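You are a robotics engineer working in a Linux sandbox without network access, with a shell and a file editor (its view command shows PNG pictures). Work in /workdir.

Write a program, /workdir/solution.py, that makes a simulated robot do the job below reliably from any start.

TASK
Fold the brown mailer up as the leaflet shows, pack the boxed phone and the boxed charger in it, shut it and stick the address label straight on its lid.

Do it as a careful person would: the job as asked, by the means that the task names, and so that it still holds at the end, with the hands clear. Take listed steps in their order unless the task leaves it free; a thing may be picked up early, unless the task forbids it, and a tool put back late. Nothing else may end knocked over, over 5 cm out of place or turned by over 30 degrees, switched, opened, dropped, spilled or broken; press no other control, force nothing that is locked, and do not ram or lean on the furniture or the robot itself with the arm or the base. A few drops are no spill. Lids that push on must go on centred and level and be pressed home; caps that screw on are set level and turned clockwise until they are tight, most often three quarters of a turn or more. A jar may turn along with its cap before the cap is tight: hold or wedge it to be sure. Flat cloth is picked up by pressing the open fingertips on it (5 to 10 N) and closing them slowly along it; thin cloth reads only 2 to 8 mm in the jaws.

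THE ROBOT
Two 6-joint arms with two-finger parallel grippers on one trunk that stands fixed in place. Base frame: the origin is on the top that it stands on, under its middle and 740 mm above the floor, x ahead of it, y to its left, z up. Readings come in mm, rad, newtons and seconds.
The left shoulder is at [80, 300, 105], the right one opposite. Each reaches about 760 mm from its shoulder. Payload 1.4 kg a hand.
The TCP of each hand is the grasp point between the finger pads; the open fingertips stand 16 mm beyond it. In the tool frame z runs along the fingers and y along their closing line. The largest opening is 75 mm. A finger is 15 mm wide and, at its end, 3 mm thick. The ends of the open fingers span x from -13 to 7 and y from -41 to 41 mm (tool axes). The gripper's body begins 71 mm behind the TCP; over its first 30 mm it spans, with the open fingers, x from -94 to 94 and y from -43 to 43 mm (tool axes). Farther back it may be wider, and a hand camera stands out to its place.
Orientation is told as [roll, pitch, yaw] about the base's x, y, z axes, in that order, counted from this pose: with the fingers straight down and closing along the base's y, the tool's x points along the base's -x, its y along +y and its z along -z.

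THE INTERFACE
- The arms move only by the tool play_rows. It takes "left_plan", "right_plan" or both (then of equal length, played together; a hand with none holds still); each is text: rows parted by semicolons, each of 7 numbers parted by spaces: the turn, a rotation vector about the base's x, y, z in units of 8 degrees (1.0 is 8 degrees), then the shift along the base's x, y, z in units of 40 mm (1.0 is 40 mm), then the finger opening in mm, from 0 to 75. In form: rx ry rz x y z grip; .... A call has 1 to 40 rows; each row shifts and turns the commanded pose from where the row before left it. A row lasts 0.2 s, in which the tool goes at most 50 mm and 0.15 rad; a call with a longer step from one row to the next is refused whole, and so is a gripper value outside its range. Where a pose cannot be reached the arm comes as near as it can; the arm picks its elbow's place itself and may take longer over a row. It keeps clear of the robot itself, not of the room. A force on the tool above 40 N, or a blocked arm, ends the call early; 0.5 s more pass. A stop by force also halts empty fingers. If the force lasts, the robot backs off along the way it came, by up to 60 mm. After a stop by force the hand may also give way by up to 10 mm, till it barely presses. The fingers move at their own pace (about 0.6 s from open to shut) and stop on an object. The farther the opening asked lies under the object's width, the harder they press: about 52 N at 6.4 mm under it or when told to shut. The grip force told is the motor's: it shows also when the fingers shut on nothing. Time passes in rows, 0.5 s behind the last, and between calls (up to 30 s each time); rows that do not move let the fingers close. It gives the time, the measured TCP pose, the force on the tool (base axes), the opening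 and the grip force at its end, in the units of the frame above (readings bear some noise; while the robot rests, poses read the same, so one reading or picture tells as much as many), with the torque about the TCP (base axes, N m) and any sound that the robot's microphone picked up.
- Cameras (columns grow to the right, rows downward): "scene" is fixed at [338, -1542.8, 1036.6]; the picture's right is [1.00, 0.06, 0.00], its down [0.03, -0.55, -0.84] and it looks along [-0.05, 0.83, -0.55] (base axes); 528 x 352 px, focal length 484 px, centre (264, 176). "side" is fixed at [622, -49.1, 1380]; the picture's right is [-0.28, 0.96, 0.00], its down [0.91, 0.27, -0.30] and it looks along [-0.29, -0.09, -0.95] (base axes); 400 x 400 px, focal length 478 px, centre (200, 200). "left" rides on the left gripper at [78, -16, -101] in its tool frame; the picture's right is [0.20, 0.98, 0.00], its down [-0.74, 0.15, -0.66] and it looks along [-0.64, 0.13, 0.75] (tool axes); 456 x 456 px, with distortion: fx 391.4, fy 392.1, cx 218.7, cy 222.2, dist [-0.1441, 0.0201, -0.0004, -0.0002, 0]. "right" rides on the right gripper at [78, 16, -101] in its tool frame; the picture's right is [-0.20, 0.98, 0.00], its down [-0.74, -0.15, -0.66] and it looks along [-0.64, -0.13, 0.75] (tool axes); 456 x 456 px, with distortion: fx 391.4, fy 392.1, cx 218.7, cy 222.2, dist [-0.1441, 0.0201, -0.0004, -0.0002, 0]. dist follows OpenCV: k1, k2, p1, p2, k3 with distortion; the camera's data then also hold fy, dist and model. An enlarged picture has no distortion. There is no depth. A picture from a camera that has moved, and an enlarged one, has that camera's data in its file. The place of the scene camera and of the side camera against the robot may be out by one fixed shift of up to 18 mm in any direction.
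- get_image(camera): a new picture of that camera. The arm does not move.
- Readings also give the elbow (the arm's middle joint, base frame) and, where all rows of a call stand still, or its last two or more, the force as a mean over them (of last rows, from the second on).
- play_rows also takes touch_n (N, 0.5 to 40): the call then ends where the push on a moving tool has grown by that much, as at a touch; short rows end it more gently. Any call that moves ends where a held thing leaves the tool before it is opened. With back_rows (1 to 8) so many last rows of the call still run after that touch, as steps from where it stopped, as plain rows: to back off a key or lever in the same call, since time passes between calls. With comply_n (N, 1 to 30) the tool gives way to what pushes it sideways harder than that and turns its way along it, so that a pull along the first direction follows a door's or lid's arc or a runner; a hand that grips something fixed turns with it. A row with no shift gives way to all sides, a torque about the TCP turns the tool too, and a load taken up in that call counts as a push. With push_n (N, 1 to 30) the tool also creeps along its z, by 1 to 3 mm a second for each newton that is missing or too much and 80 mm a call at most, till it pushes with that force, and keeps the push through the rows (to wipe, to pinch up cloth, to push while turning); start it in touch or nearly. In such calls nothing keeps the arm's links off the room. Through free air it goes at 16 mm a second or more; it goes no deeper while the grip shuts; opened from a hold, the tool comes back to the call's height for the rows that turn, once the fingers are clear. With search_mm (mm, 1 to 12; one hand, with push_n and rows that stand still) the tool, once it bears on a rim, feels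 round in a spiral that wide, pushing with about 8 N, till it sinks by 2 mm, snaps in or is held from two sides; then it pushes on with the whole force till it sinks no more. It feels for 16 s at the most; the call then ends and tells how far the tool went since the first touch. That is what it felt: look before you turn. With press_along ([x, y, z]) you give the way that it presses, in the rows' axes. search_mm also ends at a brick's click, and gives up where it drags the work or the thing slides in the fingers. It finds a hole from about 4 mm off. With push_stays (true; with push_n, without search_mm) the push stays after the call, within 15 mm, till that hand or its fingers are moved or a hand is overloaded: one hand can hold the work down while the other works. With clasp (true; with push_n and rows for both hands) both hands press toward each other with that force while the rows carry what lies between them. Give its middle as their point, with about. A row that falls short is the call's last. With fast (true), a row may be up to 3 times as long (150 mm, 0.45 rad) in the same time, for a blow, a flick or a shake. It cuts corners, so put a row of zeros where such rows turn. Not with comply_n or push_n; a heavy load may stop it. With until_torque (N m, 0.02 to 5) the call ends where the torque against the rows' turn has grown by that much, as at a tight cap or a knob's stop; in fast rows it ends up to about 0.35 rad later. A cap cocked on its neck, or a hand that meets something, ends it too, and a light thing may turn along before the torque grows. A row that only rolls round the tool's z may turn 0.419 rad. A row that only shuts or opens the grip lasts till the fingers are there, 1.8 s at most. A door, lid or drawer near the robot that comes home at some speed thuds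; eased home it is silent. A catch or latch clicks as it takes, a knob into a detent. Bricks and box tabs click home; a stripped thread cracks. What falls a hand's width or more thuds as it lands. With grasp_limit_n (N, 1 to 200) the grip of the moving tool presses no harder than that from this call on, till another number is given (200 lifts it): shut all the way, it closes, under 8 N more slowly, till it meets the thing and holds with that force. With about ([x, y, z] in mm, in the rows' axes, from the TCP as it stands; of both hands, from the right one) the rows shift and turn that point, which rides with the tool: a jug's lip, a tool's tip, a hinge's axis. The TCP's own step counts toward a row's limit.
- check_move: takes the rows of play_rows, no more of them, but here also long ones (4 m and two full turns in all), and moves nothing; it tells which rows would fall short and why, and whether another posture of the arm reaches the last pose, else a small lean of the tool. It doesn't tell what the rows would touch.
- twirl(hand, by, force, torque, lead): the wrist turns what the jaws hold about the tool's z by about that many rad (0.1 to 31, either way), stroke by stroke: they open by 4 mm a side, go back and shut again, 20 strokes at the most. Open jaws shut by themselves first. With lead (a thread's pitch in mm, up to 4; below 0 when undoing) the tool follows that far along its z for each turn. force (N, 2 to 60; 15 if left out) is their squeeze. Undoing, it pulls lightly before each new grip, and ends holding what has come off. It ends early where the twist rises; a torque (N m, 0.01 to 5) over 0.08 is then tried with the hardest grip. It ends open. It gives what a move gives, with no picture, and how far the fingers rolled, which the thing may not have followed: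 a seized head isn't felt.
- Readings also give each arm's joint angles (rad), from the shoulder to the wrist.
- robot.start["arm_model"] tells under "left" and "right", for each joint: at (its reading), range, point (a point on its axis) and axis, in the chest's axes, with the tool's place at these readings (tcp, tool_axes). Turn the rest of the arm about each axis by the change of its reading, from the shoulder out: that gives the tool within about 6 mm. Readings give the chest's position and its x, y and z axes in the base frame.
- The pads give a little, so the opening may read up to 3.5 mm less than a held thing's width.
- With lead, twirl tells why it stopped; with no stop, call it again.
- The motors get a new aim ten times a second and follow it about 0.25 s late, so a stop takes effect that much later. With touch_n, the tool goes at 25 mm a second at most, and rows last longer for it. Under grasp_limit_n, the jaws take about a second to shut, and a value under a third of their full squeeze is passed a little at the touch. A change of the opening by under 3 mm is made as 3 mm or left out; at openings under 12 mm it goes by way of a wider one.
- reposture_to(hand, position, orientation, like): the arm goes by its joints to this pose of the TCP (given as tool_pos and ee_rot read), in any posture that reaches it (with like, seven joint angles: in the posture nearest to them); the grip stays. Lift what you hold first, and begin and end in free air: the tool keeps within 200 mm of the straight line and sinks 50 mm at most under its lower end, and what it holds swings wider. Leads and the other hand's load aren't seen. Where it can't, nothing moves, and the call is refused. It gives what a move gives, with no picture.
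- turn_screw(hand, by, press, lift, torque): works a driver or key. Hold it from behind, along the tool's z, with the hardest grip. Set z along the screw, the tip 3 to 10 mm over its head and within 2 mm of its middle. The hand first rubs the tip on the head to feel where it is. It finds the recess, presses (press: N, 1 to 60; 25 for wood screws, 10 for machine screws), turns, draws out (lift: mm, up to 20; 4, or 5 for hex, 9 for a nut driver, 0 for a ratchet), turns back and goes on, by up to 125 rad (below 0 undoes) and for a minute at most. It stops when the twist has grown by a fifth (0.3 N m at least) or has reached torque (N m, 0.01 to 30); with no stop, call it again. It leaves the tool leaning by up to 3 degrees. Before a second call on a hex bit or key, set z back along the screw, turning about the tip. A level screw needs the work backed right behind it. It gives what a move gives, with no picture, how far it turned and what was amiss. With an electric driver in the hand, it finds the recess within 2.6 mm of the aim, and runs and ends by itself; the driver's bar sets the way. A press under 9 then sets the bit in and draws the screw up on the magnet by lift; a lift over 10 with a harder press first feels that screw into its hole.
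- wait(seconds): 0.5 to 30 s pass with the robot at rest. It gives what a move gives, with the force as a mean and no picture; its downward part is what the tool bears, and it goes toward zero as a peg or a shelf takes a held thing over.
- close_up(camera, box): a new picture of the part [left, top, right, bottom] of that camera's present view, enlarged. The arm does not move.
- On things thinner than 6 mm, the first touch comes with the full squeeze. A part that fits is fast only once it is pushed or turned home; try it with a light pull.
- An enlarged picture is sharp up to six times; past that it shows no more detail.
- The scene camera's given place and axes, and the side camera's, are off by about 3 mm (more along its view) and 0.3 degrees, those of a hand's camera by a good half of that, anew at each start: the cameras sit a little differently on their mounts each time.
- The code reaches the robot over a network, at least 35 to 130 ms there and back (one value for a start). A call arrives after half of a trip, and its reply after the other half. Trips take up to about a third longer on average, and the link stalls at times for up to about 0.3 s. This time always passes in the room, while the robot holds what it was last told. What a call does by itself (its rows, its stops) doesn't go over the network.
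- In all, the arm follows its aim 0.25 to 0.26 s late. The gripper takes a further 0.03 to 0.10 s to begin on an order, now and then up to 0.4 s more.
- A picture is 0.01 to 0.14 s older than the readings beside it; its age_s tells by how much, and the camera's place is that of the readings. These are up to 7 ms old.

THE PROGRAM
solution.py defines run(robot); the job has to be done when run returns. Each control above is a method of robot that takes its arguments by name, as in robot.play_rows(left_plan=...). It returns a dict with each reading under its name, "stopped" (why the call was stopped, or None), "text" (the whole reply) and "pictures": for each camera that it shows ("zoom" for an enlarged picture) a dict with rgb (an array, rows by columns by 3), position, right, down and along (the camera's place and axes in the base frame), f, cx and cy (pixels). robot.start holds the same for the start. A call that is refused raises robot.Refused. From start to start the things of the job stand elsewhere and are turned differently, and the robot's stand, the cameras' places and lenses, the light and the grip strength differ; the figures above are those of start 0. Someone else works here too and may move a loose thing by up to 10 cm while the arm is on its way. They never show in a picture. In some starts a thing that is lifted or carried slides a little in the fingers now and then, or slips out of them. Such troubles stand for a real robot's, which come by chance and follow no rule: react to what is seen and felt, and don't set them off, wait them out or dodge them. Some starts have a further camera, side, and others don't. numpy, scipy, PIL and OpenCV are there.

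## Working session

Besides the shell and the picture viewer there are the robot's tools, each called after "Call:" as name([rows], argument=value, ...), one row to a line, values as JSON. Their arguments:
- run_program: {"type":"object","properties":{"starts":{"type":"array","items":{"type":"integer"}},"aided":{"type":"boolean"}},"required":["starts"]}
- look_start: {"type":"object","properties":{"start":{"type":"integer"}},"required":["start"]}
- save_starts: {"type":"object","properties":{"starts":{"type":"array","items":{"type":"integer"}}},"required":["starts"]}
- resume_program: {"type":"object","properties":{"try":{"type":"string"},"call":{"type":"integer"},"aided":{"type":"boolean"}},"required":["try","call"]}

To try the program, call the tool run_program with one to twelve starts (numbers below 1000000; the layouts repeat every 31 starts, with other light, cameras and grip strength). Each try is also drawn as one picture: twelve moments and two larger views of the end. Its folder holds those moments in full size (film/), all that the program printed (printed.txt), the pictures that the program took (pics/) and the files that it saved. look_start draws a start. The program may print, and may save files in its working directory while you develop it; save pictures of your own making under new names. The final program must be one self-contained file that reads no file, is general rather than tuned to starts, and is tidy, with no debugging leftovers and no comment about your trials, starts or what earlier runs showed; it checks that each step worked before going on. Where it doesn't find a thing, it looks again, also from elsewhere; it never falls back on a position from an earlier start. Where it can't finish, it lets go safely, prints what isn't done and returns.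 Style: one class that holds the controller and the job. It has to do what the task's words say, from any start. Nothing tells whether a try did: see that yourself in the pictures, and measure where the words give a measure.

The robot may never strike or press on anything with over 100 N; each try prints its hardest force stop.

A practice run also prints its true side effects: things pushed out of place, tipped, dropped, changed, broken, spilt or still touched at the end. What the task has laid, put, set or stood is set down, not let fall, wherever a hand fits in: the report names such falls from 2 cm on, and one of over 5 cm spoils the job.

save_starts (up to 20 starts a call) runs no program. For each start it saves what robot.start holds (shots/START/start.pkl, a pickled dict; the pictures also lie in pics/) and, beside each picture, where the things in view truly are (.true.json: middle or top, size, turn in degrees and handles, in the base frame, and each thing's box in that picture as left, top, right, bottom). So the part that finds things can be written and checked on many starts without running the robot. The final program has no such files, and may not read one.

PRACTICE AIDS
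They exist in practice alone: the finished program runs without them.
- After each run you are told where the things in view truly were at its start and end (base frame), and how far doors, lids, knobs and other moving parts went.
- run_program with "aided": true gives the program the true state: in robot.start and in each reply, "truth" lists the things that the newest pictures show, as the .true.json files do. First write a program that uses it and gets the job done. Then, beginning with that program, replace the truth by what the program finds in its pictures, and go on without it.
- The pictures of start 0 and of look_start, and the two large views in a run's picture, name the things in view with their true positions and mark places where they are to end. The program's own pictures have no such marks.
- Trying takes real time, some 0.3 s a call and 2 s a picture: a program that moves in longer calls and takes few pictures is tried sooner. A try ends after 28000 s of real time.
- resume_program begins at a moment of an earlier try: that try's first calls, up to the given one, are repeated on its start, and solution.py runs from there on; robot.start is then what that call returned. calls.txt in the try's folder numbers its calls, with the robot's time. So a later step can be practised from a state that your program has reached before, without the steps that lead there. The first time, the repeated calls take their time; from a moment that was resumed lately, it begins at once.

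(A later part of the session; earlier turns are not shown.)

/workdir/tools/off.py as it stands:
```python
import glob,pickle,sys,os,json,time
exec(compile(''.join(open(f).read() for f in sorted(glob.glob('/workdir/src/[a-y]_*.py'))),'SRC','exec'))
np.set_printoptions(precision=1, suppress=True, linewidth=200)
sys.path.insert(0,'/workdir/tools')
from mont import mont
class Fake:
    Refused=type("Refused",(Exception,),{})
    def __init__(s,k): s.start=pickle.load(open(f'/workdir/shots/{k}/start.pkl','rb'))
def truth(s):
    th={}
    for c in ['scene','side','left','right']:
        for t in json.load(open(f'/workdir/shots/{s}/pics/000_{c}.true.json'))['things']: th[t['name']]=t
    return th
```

```bash
cd /workdir; ls runs | tail -15; W=150 ./lg.sh 109 'ZZZZ' | head; cat lg.sh stp.sh; cat /tmp/sim_out.txt | tail -40
```

```text
106_start209
107_start204
108_start204
109_start222
109_start231
109_start232
109_start233
109_start234
109_start241
109_start242
109_start243
109_start244
109_start245
109_start246
109_start247
--- 109_start222
--- 109_start231
--- 109_start232
--- 109_start233
--- 109_start234
--- 109_start241
--- 109_start242
--- 109_start243
--- 109_start244
--- 109_start245
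#!/bin/bash
# lg.sh run-prefix [grep pattern]
for d in /workdir/runs/$1*; do echo "--- $(basename $d)"; cut -c1-${W:-170} $d/log.txt | sed 's/\. / /g; s/\.\]/]/g; s/  */ /g; s/\[ /[/g' | grep -E "${2:-.}"; done
#!/bin/bash
# stp.sh RUN_start step... : the log of these steps
d=$1; shift; for k in "$@"; do awk -v k="$k" '/^== /{p=($2==k)} p' /workdir/runs/$d/log.txt | cut -c1-${W:-150} | sed 's/\. / /g; s/\.\]/]/g; s/  */ /g; s/\[ /[/g' | grep -v "^EXC\|^end"; done
0:41s/6; 1:38s/7; 2:45s/6; 3:41s/6; 4:40s/6; 5:47s/8; 6:32s/7 stla:l16; 7:50s/8; 8:43s/7; 9:43s/8; 10:75s/8; 11:141s/8; 12:127s/9; 13:61s/6; 14:82s/8; 15:60s/10; 16:61s/6; 17:56s/6; 18:49s/8; 19:48s/5; 20:61s/7; 21:58s/6; 22:44s/6; 23:54s/7; 24:62s/7; 25:53s/6; 26:64s/7; 27:66s/10; 28:78s/10; 29:73s/8; 30:68s/8; 
```

```bash
cd /workdir; cut -c1-170 runs/109_start244/printed.txt | head -120
```

```text
(no output)
```

```bash
cd /workdir; ls runs/109_start244 | head -40; cut -c1-170 runs/109_start244/log.txt | sed 's/\. / /g; s/\.\]/]/g; s/  */ /g; s/\[ /[/g' | tail -100
```

```text
calls.txt
film
film.png
log.txt
mark_01.txt
mark_02.txt
mark_03.txt
mark_04.txt
mark_05.txt
mark_06.txt
mark_07.txt
pics
printed.txt
rec.pkl
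solution.py
 calib 15 18
 T#49 80s survey [271 -250 -30] err [2 2 0] 
 edge 419 wall 438 phone [0 2.1 0.4] charger [-1.3 2.5 -0.2] label [0.7 2.5 -0.2]
== 1 raise the front wall #50 95s
#50 95s carry r[40 0 8] to [303 -218 -30]
 T#60 120s [296 -229 -27] 
#60 120s do r cost 3.3/1.3 hold [-45 70 7] z [0.1 -0.2 -1 ]
 T#77 160s [295 -230 -27] err [1 3 -0] front=61
== 2 raise the back wall #78 163s
#78 163s carry r[83 25 36] to [296 -257 -127]
 T#89 190s [297 -263 -127] 
#89 190s do l cost 2.8/1.5 hold [33 -0 7] z [-0.2 0 -1 ]
 T#106 239s [297 -262 -127] back=51
== 3 crease the back wall #107 242s
#107 242s do l cost 1.0/0.0 hold [33 -0 7] z [-0.2 0 -1 ]
 T#129 290s [297 -262 -127] err [0 2 0] back=89 lid=-31 flap=-1 be+=-41 be-=-41
== 4 crease the front wall #130 293s
#130 293s do r cost 5.3/0.0 hold [-14 -25 7] z [0 0.5 -0.9]
 T#154 348s [305 -251 -128] front=97 back=86 fe+=-45 fe-=-45
== 5 fold a front ear in #155 353s
#155 353s carry r[61 -25 36] to [320 -279 -168]
 T#165 370s [325 -280 -168] front=90 be-=-33(-5)
#165 370s do l cost 0.2/0.0 hold [10 40 7] z [0 0 -1]
 T#184 424s [325 -281 -168] front=83 fe-=93 be-=-33(-5)
== 6 fold a back ear in #185 428s
#185 428s do l cost 0.1/0.0 hold [10 40 7] z [0 0 -1]
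 T#204 475s q0.79 [325 -281 -168] err [1 2 0] back=78 lid=-31(-5) be-=85
== 7 roll a side wall in #205 478s
#205 478s carry r[72 25 36] to [326 -249 -168]
 T#217 495s [321 -252 -168] front=91
#217 495s carry r[72 -25 36] to [326 -279 142]
 T#228 519s [322 -276 143] back=81
#228 519s do l cost 1.0/0.0 hold [30 40 7] z [0 0 -1]
 >> #256 578s stopped in row 10 (left hand): the force on the tool passed its limit at 42 N
 >> #265 588s stopped in row 5 (left hand): the force on the tool passed its limit at 42 N
 >> #268 596s stopped in row 29 (left hand): the force on the tool passed its limit at 43 N
 >> #274 606s stopped in row 6 (left hand): the force on the tool passed its limit at 42 N
 latch [-94 54] F32 w23.7 | [-95 54] F32 w23.7 | [-99 67] F9 w0.1 box[-4 5 -2] front=91 fe-=90 o-=88 back=86 r-=97 i-=12 be-=89 | [-99 67] F10 w0.1 | [-
 T#283 618s [292 -282 149] back=85 lid=-31(+5) fe-=89 o-=51 r-=58(+24) i-=10(+90)
#283 618s do l cost 0.7/0.0 hold [30 40 7] z [0 0 -1]
 latch [-80 39] F5 w23.7 | [-80 39] F5 w23.7 | [-87 25] F2 w0.0 o-=89 r-=98 i-=63 be-=90 | [-87 24] F3 w0.0 | [-85 16] F5 w0.0 | [-74 19] F6 w23.1 | [
 T#338 698s [294 -277 149] err [-0 3 -0] o-=52(-10) r-=59(+15) i-=36(-16)
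#338 698s do l cost 0.7/0.0 hold [30 40 7] z [0 0 -1]
 latch [-81 39] F5 w23.5 | [-81 39] F5 w23.5 | [-88 25] F4 w0.0 box[-2 2 0] o-=89 back=90 r-=98 i-=63 be-=90 | [-88 25] F4 w0.0 | [-86 17] F6 w0.0 |
 T#393 779s [296 -271 148] back=90 lid=-31(+5) be-=87(+16) r-=59(-55) i-=37(+57)
#393 779s do l cost 0.6/0.0 hold [30 40 7] z [0 0 -1]
 latch [-81 38] F5 w23.5 | [-81 38] F5 w23.5 | [-87 24] F5 w0.0 o-=89 r-=98 i-=64 be-=90 | [-87 24] F2 w0.0 | [-86 17] F7 w0.0 | [-76 19] F7 w23.1 | [
 T#446 858s [299 -263 147] o-=52(-12) r-=59(+23) i-=38(-33)
#446 858s do l cost 0.8/0.0 hold [30 55 7] z [0 0 -1]
 >> #484 915s stopped in row 6 (left hand): the force on the tool passed its limit at 42 N
 >> #490 924s stopped in row 4 (left hand): the force on the tool passed its limit at 42 N
 latch [-75 55] F24 w23.4 | [-75 55] F24 w23.4 | [-84 52] F31 w0.0 box[-2 3 -0] fe-=125 o-=73 back=92 i-=57 be-=130 | [-84 52] F31 w0.0 | [-79 64] F1
 T#499 937s [310 -232 147] err [-1 3 0] fe-=93 o-=51(-12) r-=47(+37) i-=49(+48)
#499 937s do l cost 0.3/0.0 hold [30 40 7] z [0 0 -1]
 >> #535 992s stopped in row 5 (left hand): the force on the tool passed its limit at 41 N
 >> #538 999s stopped in row 22 (left hand): the force on the tool passed its limit at 40 N
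 >> #542 1004s stopped in row 4 (left hand): the force on the tool passed its limit at 43 N
 >> #544 1012s stopped in row 27 (left hand): the force on the tool passed its limit at 42 N
 latch [-82 56] F28 w23.7 | [-82 56] F28 w23.7 | [-90 67] F12 w0.7 box[-2 4 -1] front=89 fe-=126 o-=67 back=89 r-=71 i-=42 be-=130 | [-90 67] F12 w0.6 |
 T#552 1026s [316 -195 149] be-=93 o-=53(-13) r-=48(+35) i-=17(+81)
NOTE Giving up: cannot roll a side wall in: six tries failed.
NOTE Not done: folding the mailer, packing the phone, packing the charger, shutting the mailer, sticking the label on straight.
end #552 1026s real 1680 cpu 72
```

```bash
cd /workdir; cut -c1-170 runs/109_start233/log.txt | sed 's/\. / /g; s/\.\]/]/g; s/  */ /g; s/\[ /[/g' | tail -40
```

```text
 T#540 1261s [300 -31 166] err [-2 3 -0] w+=97
== 13 fold a wing #541 1264s
#541 1264s do l cost 6.4/0.0 hold [-10 -30 7] z [0 0 -1]
 T#566 1320s [300 -31 166] lid=-40 flap=71(+5) w-=102(-10)
== 14 pack the phone #567 1323s
#567 1323s carry r[66 55 36] to [329 -89 -154]
 T#579 1364s [328 -90 -155] w+=97(-43) w-=102(-8)
#579 1364s carry r[66 -55 36] to [329 -119 -44]
 T#592 1392s [332 -120 -45] err [-2 3 0] 
 at #596 1400s True [0.4 4.5 -0.4
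#600 1408s do r cost 0.0/0.0
 T#611 1433s [332 -120 -45] err [-2 3 0] 
== 15 pack the charger #612 1436s
 at #616 1442s True [-2.4 1.2 -2.1 moved [-1.6 -5.9 -1.8]
#621 1450s do r cost 0.0/0.0
 T#633 1475s [332 -120 -45] err [-3 4 0] 
== 16 shut the lid #634 1477s
#634 1477s do r cost 2.2/1.2 hold [-70 0 36] z [0.6 0 -0.8]
 T#644 1512s [332 -120 -45] lid=50
#644 1512s do r cost 2.0/1.2 hold [-70 0 36] z [0.6 -0 -0.8]
 T#668 1559s [327 -114 -45] err [-1 2 -0] lid=91 flap=88 w-=101(+18)
== 17 stick the label on #669 1562s
 at #672 1566s False 
 SETBACK #672 1566s RuntimeError('the label was moved') attempt:1903>label:2071>label:1839>come_near:1733>require:327
 T#676 1572s [327 -114 -45] w-=101(+18)
 seek label #676 1572s
 -> True #681 1584s label [0.3 0.4 -0.3]
 at #684 1591s False 
 SETBACK #684 1591s RuntimeError('the label was moved') attempt:1903>label:2071>label:1839>come_near:1733>require:327
 T#688 1596s [327 -114 -45] w-=101(+18)
 seek label #688 1596s
 -> True #691 1602s label [0.4 0.2 -0.4]
 at #694 1609s False 
 SETBACK #694 1609s RuntimeError('the label was moved') attempt:1903>label:2071>label:1839>come_near:1733>require:327
 T#698 1613s [327 -114 -45] w-=101(+18)
 seek label #698 1613s
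 -> True #702 1620s label [0.3 0.4 -0.4]
NOTE Giving up: cannot stick the label on: six tries failed.
NOTE Not done: sticking the label on straight.
end #702 1620s real 2379 cpu 172
```

```bash
cd /workdir; cat src/e_look.py; grep -n "def come_near" -A45 src/h_job.py
```

```text
    # ---------------------------------------------------------------- keeping track of the mailer

    def state(self):
        """The mailer's place, its turn and its folds as one row of numbers."""
        return np.r_[self.box[:2, 3], yaw_of(self.box), [self.folds[name] for name in HINGES]]

    def silhouettes(self, view, states):
        """The pixels of a view's tones that the mailer covers, for each of some states."""
        boxes, folds = unpack(states)
        faces = [self.project(view, apply(boxes @ panel, vec(*np.transpose(PANELS[name][3]), z)))[0]
                 for name, panel in panel_poses(folds).items() for z in (0, CARD)]
        for corners in zip(*[np.int32(4 * face - 6) for face in faces]):
            mask = np.zeros(view.tone.shape, np.uint8)
            for face in corners:
                cv2.fillPoly(mask, [face], 1, shift=4)
            yield mask

    def learn_tone(self, view):
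        """Note a camera's tone of card, and return where its view has that tone on other things than the mailer."""
        mask = next(self.silhouettes(view, self.state()[None]))
        tones = view.tone[(mask > 0) & np.isfinite(view.tone)]
        if len(tones) > 100 or view.camera not in self.tones:
            self.tones[view.camera] = np.median(tones) if len(tones) else np.nan
        alike = (abs(view.tone - self.tones[view.camera]) < 0.8) & (cv2.dilate(mask, np.ones((5, 5))) == 0)
        return Record(camera=view.camera, focal=view.focal, centre=view.centre, alike=alike)

    def card_map(self, view):
        """The area of card that each pixel shows; below zero for other things, and zero where it can't be told."""
        tone = view.tone - self.tones[view.camera]
        card = np.float32(np.nan_to_num(np.clip(np.minimum(5 * tone + 3, 4 - 2 * tone), -1, 1)))
        for old in self.backdrop:
            if old.camera == view.camera:
                scale = view.focal / old.focal
                warp = np.c_[np.diag(scale), (view.centre - 1.5 - scale * (old.centre - 1.5)) / 4]
                card[(cv2.warpAffine(np.float32(old.alike), warp, card.shape[::-1]) > 0.1) & (card > 0)] = 0
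        feeder = self.things.get('feeder', self.box)
        if norm((feeder - view.eye)[:2, 3]) < norm((self.box - view.eye)[:2, 3]):
            corners = apply(feeder, grid((-0.55, 0.85), (-0.55, 0.55), (0, 1)) * SIZES['feeder'])
            hull = cv2.convexHull(np.int32(self.project(view, corners)[0] / 4))
            card = np.maximum(card, cv2.fillConvexPoly(np.full_like(card, -1), hull, 0))
        size = 4 * norm((self.box - view.eye)[:3, 3]) / view.focal.mean()
        return cv2.GaussianBlur(card, (0, 0), 2.5 / size) * size ** 2

    def overlap(self, view, card, states):
        """How much card the mailer covers in a view, for each of some states."""
        return np.array([cv2.mean(card, mask)[0] * cv2.countNonZero(mask) for mask in self.silhouettes(view, states)])

    def inner_edges(self, view, state):
        """The length of a state's edges of card before card that a view shows, less those that it fails to show."""
        outline = self.mailer_outline(view, *unpack(state))
        strength, pixels, outward = self.contrast(view, outline, (-1.5, 0, 1.5), 2.0)
        seen = np.isfinite(strength.max(1))
        spots = pixels[seen] / norm(outward).mean()
        lengths = 9 / np.exp(-cdist(spots, spots, 'sqeuclidean') / 25).sum(1) * (outline.shade[seen] > 0)
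        return lengths @ (np.clip(strength[seen].max(1), 0, 1) - 0.5)

    def evolve(self, score, states, loose, count=70):
        """The state with the highest score, by differential evolution of the loose parts of some states."""
        states = np.clip(states, LEAST, MOST)
        states = states[np.argsort(-score(states))[:count]]
        scores, random = score(states), self.random
        for _ in range(count):
            leaders = states[random.choice(np.argsort(-scores)[:count // 6], count)]
            steps = leaders - states + random.permutation(states) - random.permutation(states)
            steps *= random.uniform(0.4, 0.9, (count, 1)) * (
                random.random(steps.shape) < random.uniform(0.2, 1.2, (count, 1)))
            trials = np.clip(states + steps + loose * random.normal(0, 0.4, steps.shape), LEAST, MOST)
            gains = score(trials) - scores
            states[gains > 0], scores = trials[gains > 0], scores + np.maximum(gains, 0)
        return states[scores.argmax()]

    def track(self, views, expected, touched):
        """How well some views, from 0 to 1, show the mailer in the state that suits them best, and that state.

        The silhouettes give most of it, and the inner edges the panels that stand before other card.
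        """
        fast = self.fast.union(LID[1:] if self.is_shut(unpack(self.last_seen)[1]) else ())
        free = np.array([True] * 3 + [name not in fast for name in HINGES])
        loose = free & ([True] * 3 + [name in (*touched, 'lid', 'flap') for name in HINGES])
        stiffness, cards = np.r_[5, 5, 5, np.where(loose, 20, 70)[3:]], [self.card_map(view) for view in views]
        axes = np.eye(len(free))

        def score(states):
            covered = sum(self.overlap(view, card, states) for view, card in zip(views, cards))
            return covered - np.sqrt(abs(states - expected)) @ stiffness

        wild, old = self.random.random((2, 700, 1))
        states = np.where(loose & (old < 0.3), np.r_[expected[:3], self.last_seen[3:]], expected)
        jumps = self.random.normal(0, 35 - 23 * axes[2], states.shape)
        states += jumps * (self.random.random(states.shape) < wild * loose)
        state = self.evolve(score, states, loose)
        for axis in np.vstack([axes[free]] * 2):
            states = np.clip(state + np.outer(np.arange(-14, 15) * abs(np.arange(-14, 15)) / 2, axis), LEAST, MOST)
            state = states[score(states).argmax()]
        for axis in axes[3:][loose[3:]]:
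            states = np.unique(np.clip(state + np.outer(np.arange(-180, 180, 4), axis), LEAST, MOST), axis=0)
            scores = score(states)
            state = max((scores[k] + 6 * sum(self.inner_edges(view, states[k]) for view in views), *states[k])
                        for k in np.flatnonzero(scores > scores.max() - 400))[1:]

        def outline(view, change=np.zeros(free.sum())):
            return self.mailer_outline(view, *unpack(state + change @ axes[free]))

        change = self.fit(views, outline, (1.5 + 1.5 * loose)[free], (4, 2.5))[0]
        state = np.clip(state + change @ axes[free], LEAST, MOST)
        pixels = self.project(views[0], self.mailer_points(*unpack(state)))[0]
        within = ((pixels > 0) & (pixels < views[0].colour.shape[1::-1])).all(1).mean()
        support = self.support(views, outline, 3)
        return support.sum() / max(60, len(support)) * min(1, within + 0.15), state

    def look(self, touched=()):
        """See how the mailer lies and is folded. Where that stays in doubt, look wider, and from a hand as well."""
        expected, fits = self.state(), []
        for attempt, guess in enumerate((expected, expected, self.last_seen)):
            box = unpack(guess)[0]
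            points = np.vstack([self.mailer_points(box, unpack(state)[1])[::8] for state in (expected, self.last_seen)])
            self.clear_view(points)
            views = [self.zoom(camera, points, 160 if attempt else 60) for camera in self.fixed_cameras]
            if attempt or len(views) < 2:
                views += self.watch(points, attempt == 2)
            fits.append((*self.track(views, guess, HINGES if attempt else touched), views))
            if fits[-1][0] > 0.75:
                break
        support, state, views = max(fits, key=lambda fit: fit[0])
        require(support > 0.5, 'the mailer cannot be made out')
        self.last_seen, (self.box, self.folds) = state, unpack(state)
        if self.is_shut(self.folds):
            frame = self.match_thing('stuck label', views, self.box)
            if frame is not None and (abs(apply(inverse(self.box), frame[:3, 3])) < (50, 80, 1)).all():
                self.label_place = inverse(self.box) @ frame

    @staticmethod
    def is_shut(folds):
        return folds['lid'] > 82

    def in_place(self):
        """Whether the mailer still lies where it was last seen."""
        view = self.zoom(self.fixed_cameras[0], self.mailer_points()[::6], 100)
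        shifts = grid(*[(0, -15, 15, -40, 40, -80, 80)] * 2) @ np.eye(2, len(LEAST))
        covered = self.overlap(view, np.maximum(self.card_map(view), 0), self.state() + shifts)
        return covered.max() - covered[0] < 1500
17:    def come_near(self, name, hand, near, opening):
18-        """Take a hand to a pose in a thing's frame, and return that frame as it is seen from there."""
19-        was = self.things[name]
20-        self.make_room(hand, [was @ near])
21-        self.travel(hand, was @ near, opening)
22-        top = apply(was, [(0, 0, SIZES[name][2])])
23-        views = [self.snap(hand), *[self.zoom(camera, top, 170) for camera in self.fixed_cameras]]
24-        require(self.find_thing(name, views, was) and norm(((self.things[name] - was) @ near)[:3, 3]) < 12,
25-                f'the {name} was moved')
26-        return self.things[name]
27-
28-    def take_up(self, name, task, centres, radius):
29-        """Note that a hand holds a thing, which some balls in the thing's frame stand for."""
30-        grasp = task.way.fetch.grasp
31-        self.held = Record(name=name, hand=task.hand, way=task.way, origin=self.things.pop(name) @ grasp,
32-                           load=vec(*apply(inverse(grasp), centres).T, radius))
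33-
34-    def pack_ways(self, name):
35-        """Set a boxed thing across the mailer's floor, or on the phone."""
36-        base, width = CARD + SIZES['phone'][2] * (name != 'phone'), SIZES[name][1]
37-        for hand, lean in product(HANDS, (0, -10, 10, -20, 20, 30, 40)):
38-            roll, along, end = grid((0, -10, 10), (10, 0, 20, -10), SIDES).T
39-            grasps = tip_pose(tool_axes(90 - 90 * end, lean, roll), vec(along * end, 0, 5))
40-            fetch, cost = self.best_grasp(name, hand, grasps, width + 19, [(0, 0, 55)])
41-            for side in SIDES if cost < 2 * GOOD else ():
42-                def at(height, give, opening=width - 6, then=None):
43-                    along = apply(fetch.grasp, TIP)[0] * np.sign(fetch.grasp[0, 0])
44-                    return stop((5, side * (along + 5), height), tool_axes(90 * side, lean), give,
45-                                opening=opening, then=then)
46-                stops = [at(95, (10, 12, 0)), at(62, (4, 6, 0)), at(base + 8, (0, 0, 0), then=self.set_down),
47-                         at(base + 28, (2, 3, 0), width + 12), at(80, (10, 12, 0), width + 12)]
48-                yield way(stops, LID[2:], cost=cost + abs(lean) / 14, hands=[hand], fetch=fetch, loose=True)
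49-
50-    def pick_up(self, name, task):
51-        """Take a boxed thing by its long sides."""
52-        hand, grasp, (length, width, _) = task.hand, task.way.fetch.grasp, SIZES[name]
53-        goal = self.come_near(name, hand, raised(backed(grasp, 25), 25), width + 19) @ grasp
54-        if self.move(hand, backed(goal, 25), goal, step=8) and self.strain(hand, goal, 8, within=1.5):
55-            self.move(hand, grip=width - 6, rest=2)
56-        if self.grasps(hand, name):
57-            self.take_up(name, task, vec(np.linspace(-0.5, 0.5, 5) * (length - width / 2), 0, 9), width / 2)
58-        self.move(hand, backed(goal, 25), raised(backed(goal, 25), 35), step=8,
59-                  grip=None if self.held else width + 19)
60-        require(self.held, f'the fingers missed the {name}')
61-
62-    def set_down(self, task):
```

```bash
cd /workdir; ls runs/109_start233/pics | tail -30; sed -n 665,690p runs/109_start233/calls.txt | cut -c1-160; cat tools/pk.py; cat /tmp/s3.py; cat /tmp/ld.py
```

```text
738_right.json
738_right.png
740_zoom.json
740_zoom.png
743_zoom.json
743_zoom.png
745_right.json
745_right.png
746_zoom.json
746_zoom.png
747_zoom.json
747_zoom.png
751_right.json
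751_right.png
752_zoom.json
752_zoom.png
754_zoom.json
754_zoom.png
756_right.json
756_right.png
757_zoom.json
757_zoom.png
758_zoom.json
758_zoom.png
761_right.json
761_right.png
762_zoom.json
762_zoom.png
765_zoom.json
765_zoom.png
665 1555.9 s play_rows
666 1555.9 s close_up
667 1558.8 s play_rows
668 1558.8 s get_image
669 1562.3 s wait
670 1565.9 s play_rows
671 1566.0 s get_image
672 1566.0 s close_up
673 1566.6 s close_up
674 1570.7 s play_rows
675 1571.5 s play_rows
676 1571.5 s get_image
677 1575.5 s play_rows
678 1575.5 s close_up
679 1582.2 s play_rows
680 1584.4 s play_rows
681 1584.4 s close_up
682 1590.7 s play_rows
683 1590.8 s get_image
684 1590.9 s close_up
685 1591.4 s close_up
686 1594.7 s play_rows
687 1595.5 s play_rows
688 1595.5 s get_image
689 1597.3 s close_up
690 1602.5 s play_rows
# pk.py RUN n1 n2 ... : montage of the recorded views at these calls
import sys,pickle,glob,cv2
sys.path.insert(0,'/workdir/tools'); from mont import mont
d=glob.glob('/workdir/runs/'+sys.argv[1]+'*')[0]; R=pickle.load(open(d+'/rec.pkl','rb')); ims=[];L=[]
for n in sys.argv[2:]:
    r=min(R,key=lambda r:abs(r['n']-int(n))); ims.append(cv2.imdecode(r['pic']['rgb'],1)); L.append(f"{r['n']} {r['cam']}")
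ims=[cv2.resize(i,None,fx=420/i.shape[0],fy=420/i.shape[0],interpolation=cv2.INTER_AREA) for i in ims]
mont(ims,'/workdir/view/a.png',min(3,len(ims)),1.0,L)
exec(open('/tmp/ld.py').read())
def views_of(run,k,ns):
    R=pickle.load(open(f'runs/{run}/rec.pkl','rb')); c=load(f'runs/{run}/mark_01.txt',k); V=[]
    for r in R:
        if r['n'] in ns:
            c.reading=r['r']; V.append(c.view(r['cam'],dict(r['pic'],rgb=cv2.imdecode(r['pic']['rgb'],1)[:,:,::-1].copy())))
    return c,V,R
if __name__=='__main__':
    c,V,R=views_of('106_start200',14,(0,41,42,46,47))
    T=flat_pose(211,172,-4)
    for vs in (V[:2],V[2:4],V[:4],V[4:]):
        s,f=c.settle_thing('label',vs,T); print([v.camera for v in vs],round(s,2),xyy(f))
        sweep=grid(range(40, 460, 12), range(-850, 620, 12), range(0, 360, 18))
        fr=c.search(vs, lambda _: c.thing_outline('label', WORLD, None, 16), flat_pose(*sweep.T), 9)
        d=norm((fr-T)[:,:3,3])+abs(wrap(yaw_of(fr)+4)); print('  rank',np.flatnonzero(d<25)[:3], [xyy(x) for x in fr[:4]], c.match_thing('label',vs))
exec(open('/workdir/tools/off.py').read())
import pickle, zlib, base64
def load(path,k):
    c=MailerJob(Fake(k)); st=pickle.loads(zlib.decompress(base64.b64decode(open(path).read().split('\n')[1])))
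    st.pop('cameras'); c.__dict__.update(st); return c
def xyy(M): return np.r_[M[:2,3],yaw_of(M)].round()
```

```bash
cd /workdir; python3 tools/pk.py 109_start233 671 672 681 683 684 688; cat src/e_find.py; cat src/d_see.py
```

```text
    # ---------------------------------------------------------------- finding things

    def find_blank(self, view):
        """Take the flat blank to be where a view shows it, and return whether it does."""
        self.box = flat_pose(250, 0, 0)
        for xs, ys, yaws, span in ((range(-120, 140, 20), range(-480, 500, 20), range(0, 360, 8), 16),
                                   (range(-18, 19, 6), range(-18, 19, 6), range(-8, 9, 2), 6)):
            motions = self.box @ flat_pose(*grid(xs, ys, yaws).T) @ inverse(self.box)
            best = self.search([view], lambda _: self.mailer_outline(view, self.box, {}), motions, span)[0]
            self.box = best @ self.box
        support = self.support([view], lambda _: self.mailer_outline(view, self.box, {}), 6)
        return len(support) > 100 and support.mean() > 0.5

    def sight(self, view, reaches):
        """The mailer's pose in a camera's frame, and the weights that its six numbers deserve."""
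        seen = inverse(view.eye) @ self.box
        spread = (3, 3, 3, 12, 12, 12) if view.camera in HANDS else (0.4, 0.4, 1, 12, 12, 12)
        change, information = self.fit(
            [view], lambda _, change: self.mailer_outline(view, view.eye @ from_six(change) @ seen, self.folds),
            spread, reaches)
        seen = from_six(change) @ seen
        support = self.support([view], lambda _: self.mailer_outline(view, view.eye @ seen, self.folds))
        doubt = np.linalg.inv(information + 1e-4 * np.eye(6)) + np.diag(np.repeat((0.1, 0.6), 3) ** 2)
        return seen, np.linalg.cholesky(np.linalg.inv(doubt)).T * (len(support) > 40 and support.mean() > 0.6)

    def calibrate(self, views, reaches):
        """Find the errors of the arms and the cameras, and the mailer's pose, that agree best with the views."""
        sights = [self.sight(view, reaches) for view in views]
        box, doubts = self.box, [DOUBTS[kind] for _, kind in self.errors]

        def misses(numbers):
            self.box = box @ flat_pose(*numbers[:3])
            self.errors = dict(zip(self.errors, numbers[3:].reshape(-1, 6)))
            shifts = [rotate(eye_of(self.cameras[name]), self.errors[name, 'fixed camera'][3:])
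                      for name in self.fixed_cameras]
            seen = [weights @ six_numbers(inverse(self.eye(view)) @ self.box @ inverse(place))
                    for view, (place, weights) in zip(views, sights)]
            return np.concatenate([*[miss / (1 + miss @ miss / 20) ** 0.25 for miss in seen], numbers[:3] / 100,
                                   numbers[3:] / np.ravel(doubts), (shifts[0] - shifts[-1]) / 6])

        misses(least_squares(misses, np.concatenate([(0, 0, 0), *self.errors.values()]), max_nfev=6).x)
        for view in views:
            view.eye = self.eye(view)
        return [view for view, (_, weights) in zip(views, sights) if weights.any()]

    def viewpoints(self, hand, points, count):
        """Unlike postures well over the table, in which a hand's camera sees many of some points."""
        x, y, z, *turns = self.random.uniform((160, -330, 95, 0, -45, -50), (490, 330, 240, 360, 40, 50), (30000, 6)).T
        poses = tip_pose(tool_axes(*turns), vec(x, y + points[:, 1].mean(), z))
        poses = poses[(self.solve(hand, poses)[1] > 10) & (norm(poses[:, :2, 3] - self.arms[hand].foot[:2]) > 240)]
        poses = poses[:2000]
        poses = poses[self.trouble(hand, poses, self.surroundings(), 0, self.balls_now(OTHER[hand]), 10) == 0]
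        require(len(poses), f'the {hand} hand finds no place to look from')
        local = apply(inverse(poses @ self.hand_camera[hand]), points)
        x, y = np.moveaxis(local[..., :2] / np.maximum(local[..., 2:], 1), -1, 0)
        worth = np.minimum(0.7, ((abs(x) < 0.52) & (y > -0.52) & (y < 0.3) & (local[..., 2] < 550)).mean(1))
        joints, chosen, unlike = self.solve(hand, poses)[0], [], np.full(len(poses), 3.0)
        for _ in range(count):
            chosen.append(np.argmax(worth ** 1.5 * unlike))
            unlike = np.minimum(unlike, norm((joints - joints[chosen[-1]]) * (2, 2, 2, 1.5, 1.5, 0.5)))
        return poses[sorted(chosen, key=lambda k: joints[k, 5])]

    def watch(self, points, turn=0):
        """A view of some points from a free hand, the nearer one in even turns; none if it can't get there."""
        hands, views = sorted(self.free_hands(), key=lambda hand: -OUTWARD[hand] * points[:, 1].mean()), []
        hand = hands[turn % len(hands)]
        with suppress(RuntimeError):
            self.travel(hand, self.viewpoints(hand, points, 1)[0], 0)
            views.append(self.snap(hand))
        return views

    def find_edge(self, views, ends, way, distances):
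        """How far from a line, in the given direction, the views show an edge of the table; None if they don't."""
        way = vec(*way, 0)
        far = self.search(views, lambda _: self.edge_outline(*ends), shift(np.outer(distances, way)), 6)[0, :3, 3] @ way

        def outline(_, change=(0,)):
            return self.edge_outline(*(ends + (far + change[0]) * way[:2]))

        far += self.fit(views, outline, [10], (8, 4))[0][0]
        support = self.support(views, outline, 8)
        return far if len(support) > 15 and support.mean() > 0.6 else None

    def find_table(self, views):
        """Find the table's front edge, and its left end, where the wall stands."""
        self.edge = self.find_edge(views, [(0, -650), (0, self.wall)], (1, 0), range(250, 600, 4)) or self.edge
        ends = [(min(self.edge, 600), 0), (-50, 0)]
        self.wall = self.find_edge(views, ends, (0, 1), range(400, 1000, 4)) or self.wall

    def settle_thing(self, name, views, frame):
        """Lay a thing's outline on the edges near a pose; returns how well the views show it there, and its pose."""
        motions = frame @ flat_pose(*grid(*[range(-15, 16, 3)] * 2, range(-16, 17, 4)).T) @ inverse(frame)
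        frame = self.search(views, lambda view: self.thing_outline(name, frame, view, 16), motions, 4)[0] @ frame

        def outline(view, change=(0, 0, 0)):
            return self.thing_outline(name, frame @ flat_pose(*change), view)

        frame = frame @ flat_pose(*self.fit(views, outline, (6, 6, 6), (6, 3))[0])
        strengths = np.hstack([self.contrast(view, outline(view), np.linspace(-2, 2, 5), 2.0)[0] for view in views])
        return np.clip(np.nan_to_num(strengths).max(1), 0, 1).mean(), frame

    def match_thing(self, name, views, near=None):
        """The pose in which some views show a thing, on the whole table or near a pose; None if they don't."""
        frame, sweep = WORLD, grid(range(40, 460, 12), range(-850, 620, 12), range(0, 360, 18))
        if near is not None:
            frame, sweep = near, grid(*[range(-130, 131, 10)] * 2, range(-84, 85, 12))
        frames, fits = self.search(views, lambda _: self.thing_outline(name, frame, None, 16),
                                   frame @ flat_pose(*sweep.T) @ inverse(frame), 9) @ frame, []
        for _ in range(6):
            fits.append(self.settle_thing(name, views, frames[0]))
            frames = frames[norm(apply(frames, (50, 0, 0)) - apply(frames[0], (50, 0, 0)))
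                            + norm((frames - frames[0])[:, :3, 3]) > 40]
        support, frame = self.settle_thing(name, views, max(fits, key=lambda fit: fit[0])[1])
        return frame if support > 0.7 else None

    def find_thing(self, name, views, near=None):
        """Note where some views show a thing, or forget its place; returns whether they show it."""
        frame = self.match_thing(name, views, near)
        self.things.pop(name, None)
        if frame is not None:
            self.things[name] = frame
            if name == 'label':
                self.things['feeder'] = frame @ shift((-LABEL_ON_FEEDER, 0, 0))
        return frame is not None

    def seek(self, name):
        """Look for a thing on one stretch of the table after another, first from afar and then from the hands."""
        views, stretches = [], [grid(range(80, 400, 40), range(y - 150, y + 151, 50), [20]) for y in (-500, 300, -100)]
        for points in stretches:
            self.clear_view(points)
            views += [self.zoom(camera, points, 150) for camera in self.fixed_cameras]
            if self.find_thing(name, views):
                return True
        for points in stretches * 2:
            views += self.watch(points)
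            if self.find_thing(name, views):
                return True
        return False

    def study_blank(self):
        """Learn the arms' and the cameras' errors from views of the blank, and return whether it lay still."""
        points = self.mailer_points()[::6]
        self.clear_view(points)
        views = [self.zoom(camera, points) for camera in self.fixed_cameras]
        for hand in HANDS:
            for viewpoint in self.viewpoints(hand, points, 8):
                with suppress(RuntimeError):
                    self.travel(hand, viewpoint, 0)
                    views.append(self.snap(hand))
            self.park(hand, points)
        self.calibrate(views, (30, 20, 12, 6, 3))
        good = self.calibrate(views, (10, 5, 3))
        for view in views:
            self.learn_tone(view)
        self.find_table(views)
        return len(good) > len(views) / 2 and self.in_place()

    def survey(self):
        """Find the blank, learn the errors from it, and find the table's edge and the things."""
        first = views = [self.view(camera, self.cameras[camera]) for camera in self.fixed_cameras]
        for _ in range(3):
            if any(map(self.find_blank, views)):
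                self.find_table(views)
                if self.study_blank():
                    break
            self.clear_view(grid(range(100, 400, 40), range(-400, 401, 50), [0]))
            first = views = [self.snap(camera) for camera in self.fixed_cameras]
        else:
            raise RuntimeError('the flat mailer was not found')
        views = first + [self.snap(camera) for camera in self.fixed_cameras]
        for view in views:
            view.eye = self.eye(view)
        self.backdrop = [self.learn_tone(view) for view in views]
        self.find_table(views)
        for name in ('phone', 'charger', 'label'):
            if not self.find_thing(name, views):
                self.seek(name)
        self.last_seen = self.state()

    # ---------------------------------------------------------------- pictures

    def view(self, camera, picture):
        """A picture as the logarithms of its colours, at twice its size and blank where the robot is in the way."""
        rgb, centre = picture['rgb'], vec(picture['cx'], picture['cy'])
        focal = vec(picture['f'], picture.get('fy', picture['f']))
        if 'dist' in picture:
            lens = np.array([[focal[0], 0, centre[0]], [0, focal[1], centre[1]], [0, 0, 1]])
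            rgb = cv2.undistort(rgb, lens, np.array(picture['dist'], float))
        colour = cv2.resize(np.log(cv2.GaussianBlur(rgb.astype(np.float32), (0, 0), 0.7) + 6), None, fx=2, fy=2)
        view = Record(camera=camera, colour=colour, focal=2 * focal, centre=2 * centre, given=eye_of(picture),
                      joints=self.joints(camera) if camera in HANDS else None)
        view.eye = self.eye(view)
        pixels = grid(*[np.arange(4, size, 8) for size in colour.shape[:2]])[:, ::-1]
        rays = rotate(view.eye, vec(*((pixels - view.centre) / view.focal).T, 1))
        stands = [(-z / 4, 0, z, 50 if z < 60 else 25) for z in range(0, 900, 30)]
        stands += [(*self.arms[hand].foot[:2], z, 42) for hand in HANDS for z in (10, 60, 110, 160)]
        robot = hidden(view.eye[:3, 3], rays, np.vstack([stands, *[self.balls_now(hand, False) for hand in HANDS]]))
        robot = robot.reshape(len(range(4, len(colour), 8)), -1).astype(np.uint8)
        colour[cv2.resize(robot, colour.shape[1::-1], interpolation=cv2.INTER_NEAREST) > 0] = np.nan
        colour[[0, -1]] = colour[:, [0, -1]] = np.nan
        view.tone = cv2.resize(colour @ BROWN, None, fx=0.25, fy=0.25, interpolation=cv2.INTER_AREA)
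        return view

    def eye(self, view):
        """Where the camera of a view truly stood."""
        if view.camera not in HANDS:
            return view.given @ from_six(self.errors[view.camera, 'fixed camera'])
        mount = from_six(self.errors[view.camera, 'hand camera'])
        return self.correction(view.camera, view.joints) @ view.given @ mount

    def snap(self, camera):
        return self.view(camera, self.robot.get_image(camera=camera)['pictures'][camera])

    def zoom(self, camera, points, margin=30.0):
        """An enlarged view of some points by a fixed camera."""
        picture = self.cameras[camera]
        size = np.array(picture['rgb'].shape[1::-1])
        local = apply(inverse(eye_of(picture)), points)
        pixels = picture['f'] * local[:, :2] / local[:, 2:] + (picture['cx'], picture['cy'])
        share = ((np.ptp(pixels, axis=0) / 2 + picture['f'] * margin / local[:, 2].mean()) / size).max()
        half = size * np.clip(share, 1 / 12, 1 / 2)
        middle = np.clip((pixels.min(0) + pixels.max(0)) / 2, half, size - half)
        reply = self.robot.close_up(camera=camera, box=[int(k) for k in (*middle - half, *middle + half)])
        return self.view(camera, reply['pictures']['zoom'])

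    def park(self, hand, points, blocks=None, balls=None):
        """Take a hand to where it hides the least of some points from the fixed cameras, clear of blocks and balls."""
        heading, radius, height = grid(np.arange(-10, 100, 15) * OUTWARD[hand], (190, 250, 320), (170, 230, 290)).T
        places = self.arms[hand].foot + vec(radius * cos(heading), radius * sin(heading), height)
        axes = tool_axes(heading + 180, (radius + 1.6 * height - 470) / 7)
        poses = np.array([self.tool(hand), *tip_pose(axes, places)])
        joints = self.solve(hand, poses)[0]
        shade = [hidden(eye, points - eye, self.balls(hand, poses, joints, self.grip[hand])).mean(-1)
                 for eye in (eye_of(self.cameras[camera])[:3, 3] for camera in self.fixed_cameras)]
        trouble = self.trouble(hand, poses, self.surroundings() if blocks is None else blocks, self.grip[hand],
                               self.balls_now(OTHER[hand]) if balls is None else balls, 15)
        best = np.argmin(np.dot((20, 10)[:len(shade)], shade) + norm(joints - joints[0]) / 2 + trouble / 20)
        if best:
            with suppress(RuntimeError):
                self.travel(hand, poses[best])

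    def clear_view(self, points):
        for hand in HANDS:
            self.park(hand, points)

    # ---------------------------------------------------------------- outlines

    @staticmethod
    def flat_sheet():
        """Points on the edges of all panels, and a map of which panel lies at each half millimetre of the blank."""
        chart, edges = np.full((1300, 1300), 255, np.uint8), []
        for panel, (*_, corners) in enumerate(PANELS.values()):
            cv2.fillPoly(chart, [np.int32(2 * np.array(corners)[:, ::-1] + 650)], panel)
            edges += [(*point, *way, panel) for point, way in zip(*along_lines([*corners, corners[0]], 5))]
        edges = np.array(edges)
        return Record(chart=chart, points=edges[:, :3], ways=edges[:, 3:6], panel=edges[:, 6].astype(int))

    def mailer_points(self, box=None, folds=None):
        panels = np.array(list(panel_poses({**self.folds, **(folds or {})}).values()))[self.sheet.panel]
        return apply(self.box if box is None else box, rotate(panels, self.sheet.points) + panels[:, :3, 3])

    def mailer_outline(self, view, box, folds):
        """The edges of the faces that a camera sees, with their insides to the left."""
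        sheet, eye = self.sheet, view.eye[:3, 3]
        panels = box @ np.array(list(panel_poses(folds).values()))
        eyes = apply(inverse(panels), eye)
        facing = np.sign(eyes[sheet.panel, 2])
        own = panels[sheet.panel]
        flat = sheet.points + np.cross(sheet.ways, (0, 0, 1)) + vec(0, 0, CARD * (facing > 0))
        points = rotate(own, flat) + own[:, :3, 3]
        ways, sight = rotate(own, sheet.ways) * facing[:, None], unit(points - eye)

        def depths(probes):
            """How far behind each probe every panel lies in the line of sight; infinite where it does not."""
            rays = apply(inverse(panels), probes) - eyes[:, None]
            part = (CARD / 2 - eyes[:, None, 2]) / (rays[..., 2] + 1e-9)
            hits = np.clip(2 * (eyes[:, None] + part[..., None] * rays) + 650, 0, 1299).astype(int)
            met = sheet.chart[hits[..., 0], hits[..., 1]] == np.arange(len(panels))[:, None]
            return np.where(met, (part - 1) * norm(probes - eye), np.inf)

        across = unit(np.cross(sight, ways))
        within, beyond = depths(points - 1.5 * across), depths(points + 3 * across).min(0)
        within[sheet.panel, np.arange(len(points))] = np.inf
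        seen = (within.min(0) > -1) & (beyond > 8)
        return Record(points=points, ways=ways, seen=seen, tint=BROWN * np.isinf(beyond)[:, None],
                      shade=np.isfinite(beyond) / 0.3)

    @staticmethod
    def thing_outline(name, frame, view=None, spacing=5.0):
        """The edges of a thing's top; where the sides have its colour, the near edges show at their foot."""
        lines = [(*point, *way, *tint, solid) for corners, tint, solid in LOOKS[name]
                 for point, way in zip(*along_lines(corners, spacing))]
        points, ways, tint, solid = np.split(np.array(lines), (3, 6, 9), 1)
        points, ways = apply(frame, points), rotate(frame, ways)
        near = view and solid[:, 0] * np.cross(ways, view.eye[:3, 3] - points)[:, 2] < 0
        return Record(points=points + rotate(frame, vec(0, 0, np.where(near, 0, SIZES[name][2]))), ways=ways,
                      tint=tint, seen=np.ones(len(lines), bool), shade=np.zeros(len(lines)))

    @staticmethod
    def edge_outline(*corners):
        points, ways = along_lines(corners, 8)
        return Record(points=points, ways=ways, tint=np.tile(CREAM, (len(points), 1)), seen=np.ones(len(points), bool),
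                      shade=np.zeros(len(points)))

    # ---------------------------------------------------------------- matching outlines to pictures

    @staticmethod
    def project(view, points):
        local = apply(inverse(view.eye), points)
        scale = view.focal / np.maximum(local[..., 2:], 1)
        return scale * local[..., :2] + view.centre, scale

    def contrast(self, view, outline, offsets, span, motion=WORLD):
        """How well the colours step across an outline shifted outward by each offset; NaN where it isn't seen.

        Also returns the outline's pixels and the pixel step of one millimetre outward.
        """
        points = apply(motion, outline.points)
        pixels, scale = self.project(view, points)
        ahead = unit(self.project(view, apply(motion, outline.points + outline.ways))[0] - pixels)
        outward = scale * vec(-ahead[..., 1], ahead[..., 0])
        colours = []
        for side in (-1, 0, 1):
            spots = pixels[..., None, :] + outward[..., None, :] * (
                np.array(offsets)[:, None] + side * np.maximum(span, 3 / scale[..., None, :1]))
            spots = np.clip(spots, 0, np.subtract(view.colour.shape[1::-1], 1)).astype(int)
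            colours.append(view.colour[spots[..., 1], spots[..., 0]])
        strength = (((colours[0] - colours[2]) * outline.tint[:, None]).sum(-1)
                    + outline.shade[:, None] * np.ptp(np.array(colours) @ BRIGHT, axis=0))
        return np.where(outline.seen[:, None], strength, np.nan), pixels, outward

    def support(self, views, outline, slack=2.0):
        """The contrast, from 0 to 1, at each point of an outline that one of the views shows."""
        offsets = np.linspace(-slack, slack, 5)
        found = np.concatenate([self.contrast(view, outline(view), offsets, 2.0)[0].max(1) for view in views])
        return np.clip(found[np.isfinite(found)], 0, 1)

    def search(self, views, outline, motions, span):
        """Some motions in the order of how well they take an outline to where the views show it."""
        scores = np.zeros(len(motions))
        for view in views:
            edges = outline(view)
            few = np.flatnonzero(edges.seen & (edges.shade == 0))
            edges = Record(**{key: part[few[::1 + len(few) // 60]] for key, part in vars(edges).items()})
            for first in range(0, len(motions), 2000):
                strength = self.contrast(view, edges, [0], span, motions[first:first + 2000])[0]
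                scores[first:first + 2000] += np.nansum(np.clip(strength, -0.5, 1) - 0.2, (1, 2))
        return motions[np.argsort(-scores)]

    def fit(self, views, outline, spread, reaches):
        """The change, of about the given spread, that lays `outline(view, change)` on the edges in the views.

        Also returns how much the edges tell about it, as the inverse of its covariance.
        """
        change, prior = np.zeros(len(spread)), np.diag(np.asarray(spread, float) ** -2)
        for reach in reaches:
            slopes, misses, weights = [], [], []
            offsets = np.linspace(-reach, reach, 1 + 2 * min(30, int(2 * reach)))
            for view in views:
                strength, pixels, outward = self.contrast(view, outline(view, change), offsets, max(1.5, reach / 8))
                best = (np.nan_to_num(strength) * np.exp(-0.5 * (offsets / reach) ** 2)).argmax(1)
                peak = strength[np.arange(len(best)), best]
                found = (peak > 0.35) & (np.isfinite(strength).mean(1) > 0.6)
                moved = [self.project(view, outline(view, change + 0.2 * way).points)[0] for way in np.eye(len(change))]
                slopes.append((((moved - pixels) * outward).sum(-1) / 0.2 / (outward ** 2).sum(-1).clip(1e-9)).T[found])
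                misses.append(offsets[best][found])
                weights.append(np.minimum(peak[found], 1))
            slope, miss, weight = map(np.concatenate, (slopes, misses, weights))
            step = np.zeros(len(change))
            for width in np.geomspace(reach, max(1, reach / 5), 6):
                trust = weight / (1 + ((miss - slope @ step) / width) ** 2) / max(2, reach / 2) ** 2
                information = slope.T @ (slope * trust[:, None])
                step = np.linalg.solve(information + prior, slope.T @ (trust * miss) - prior @ change)
            change = change + step
        return change, information
```

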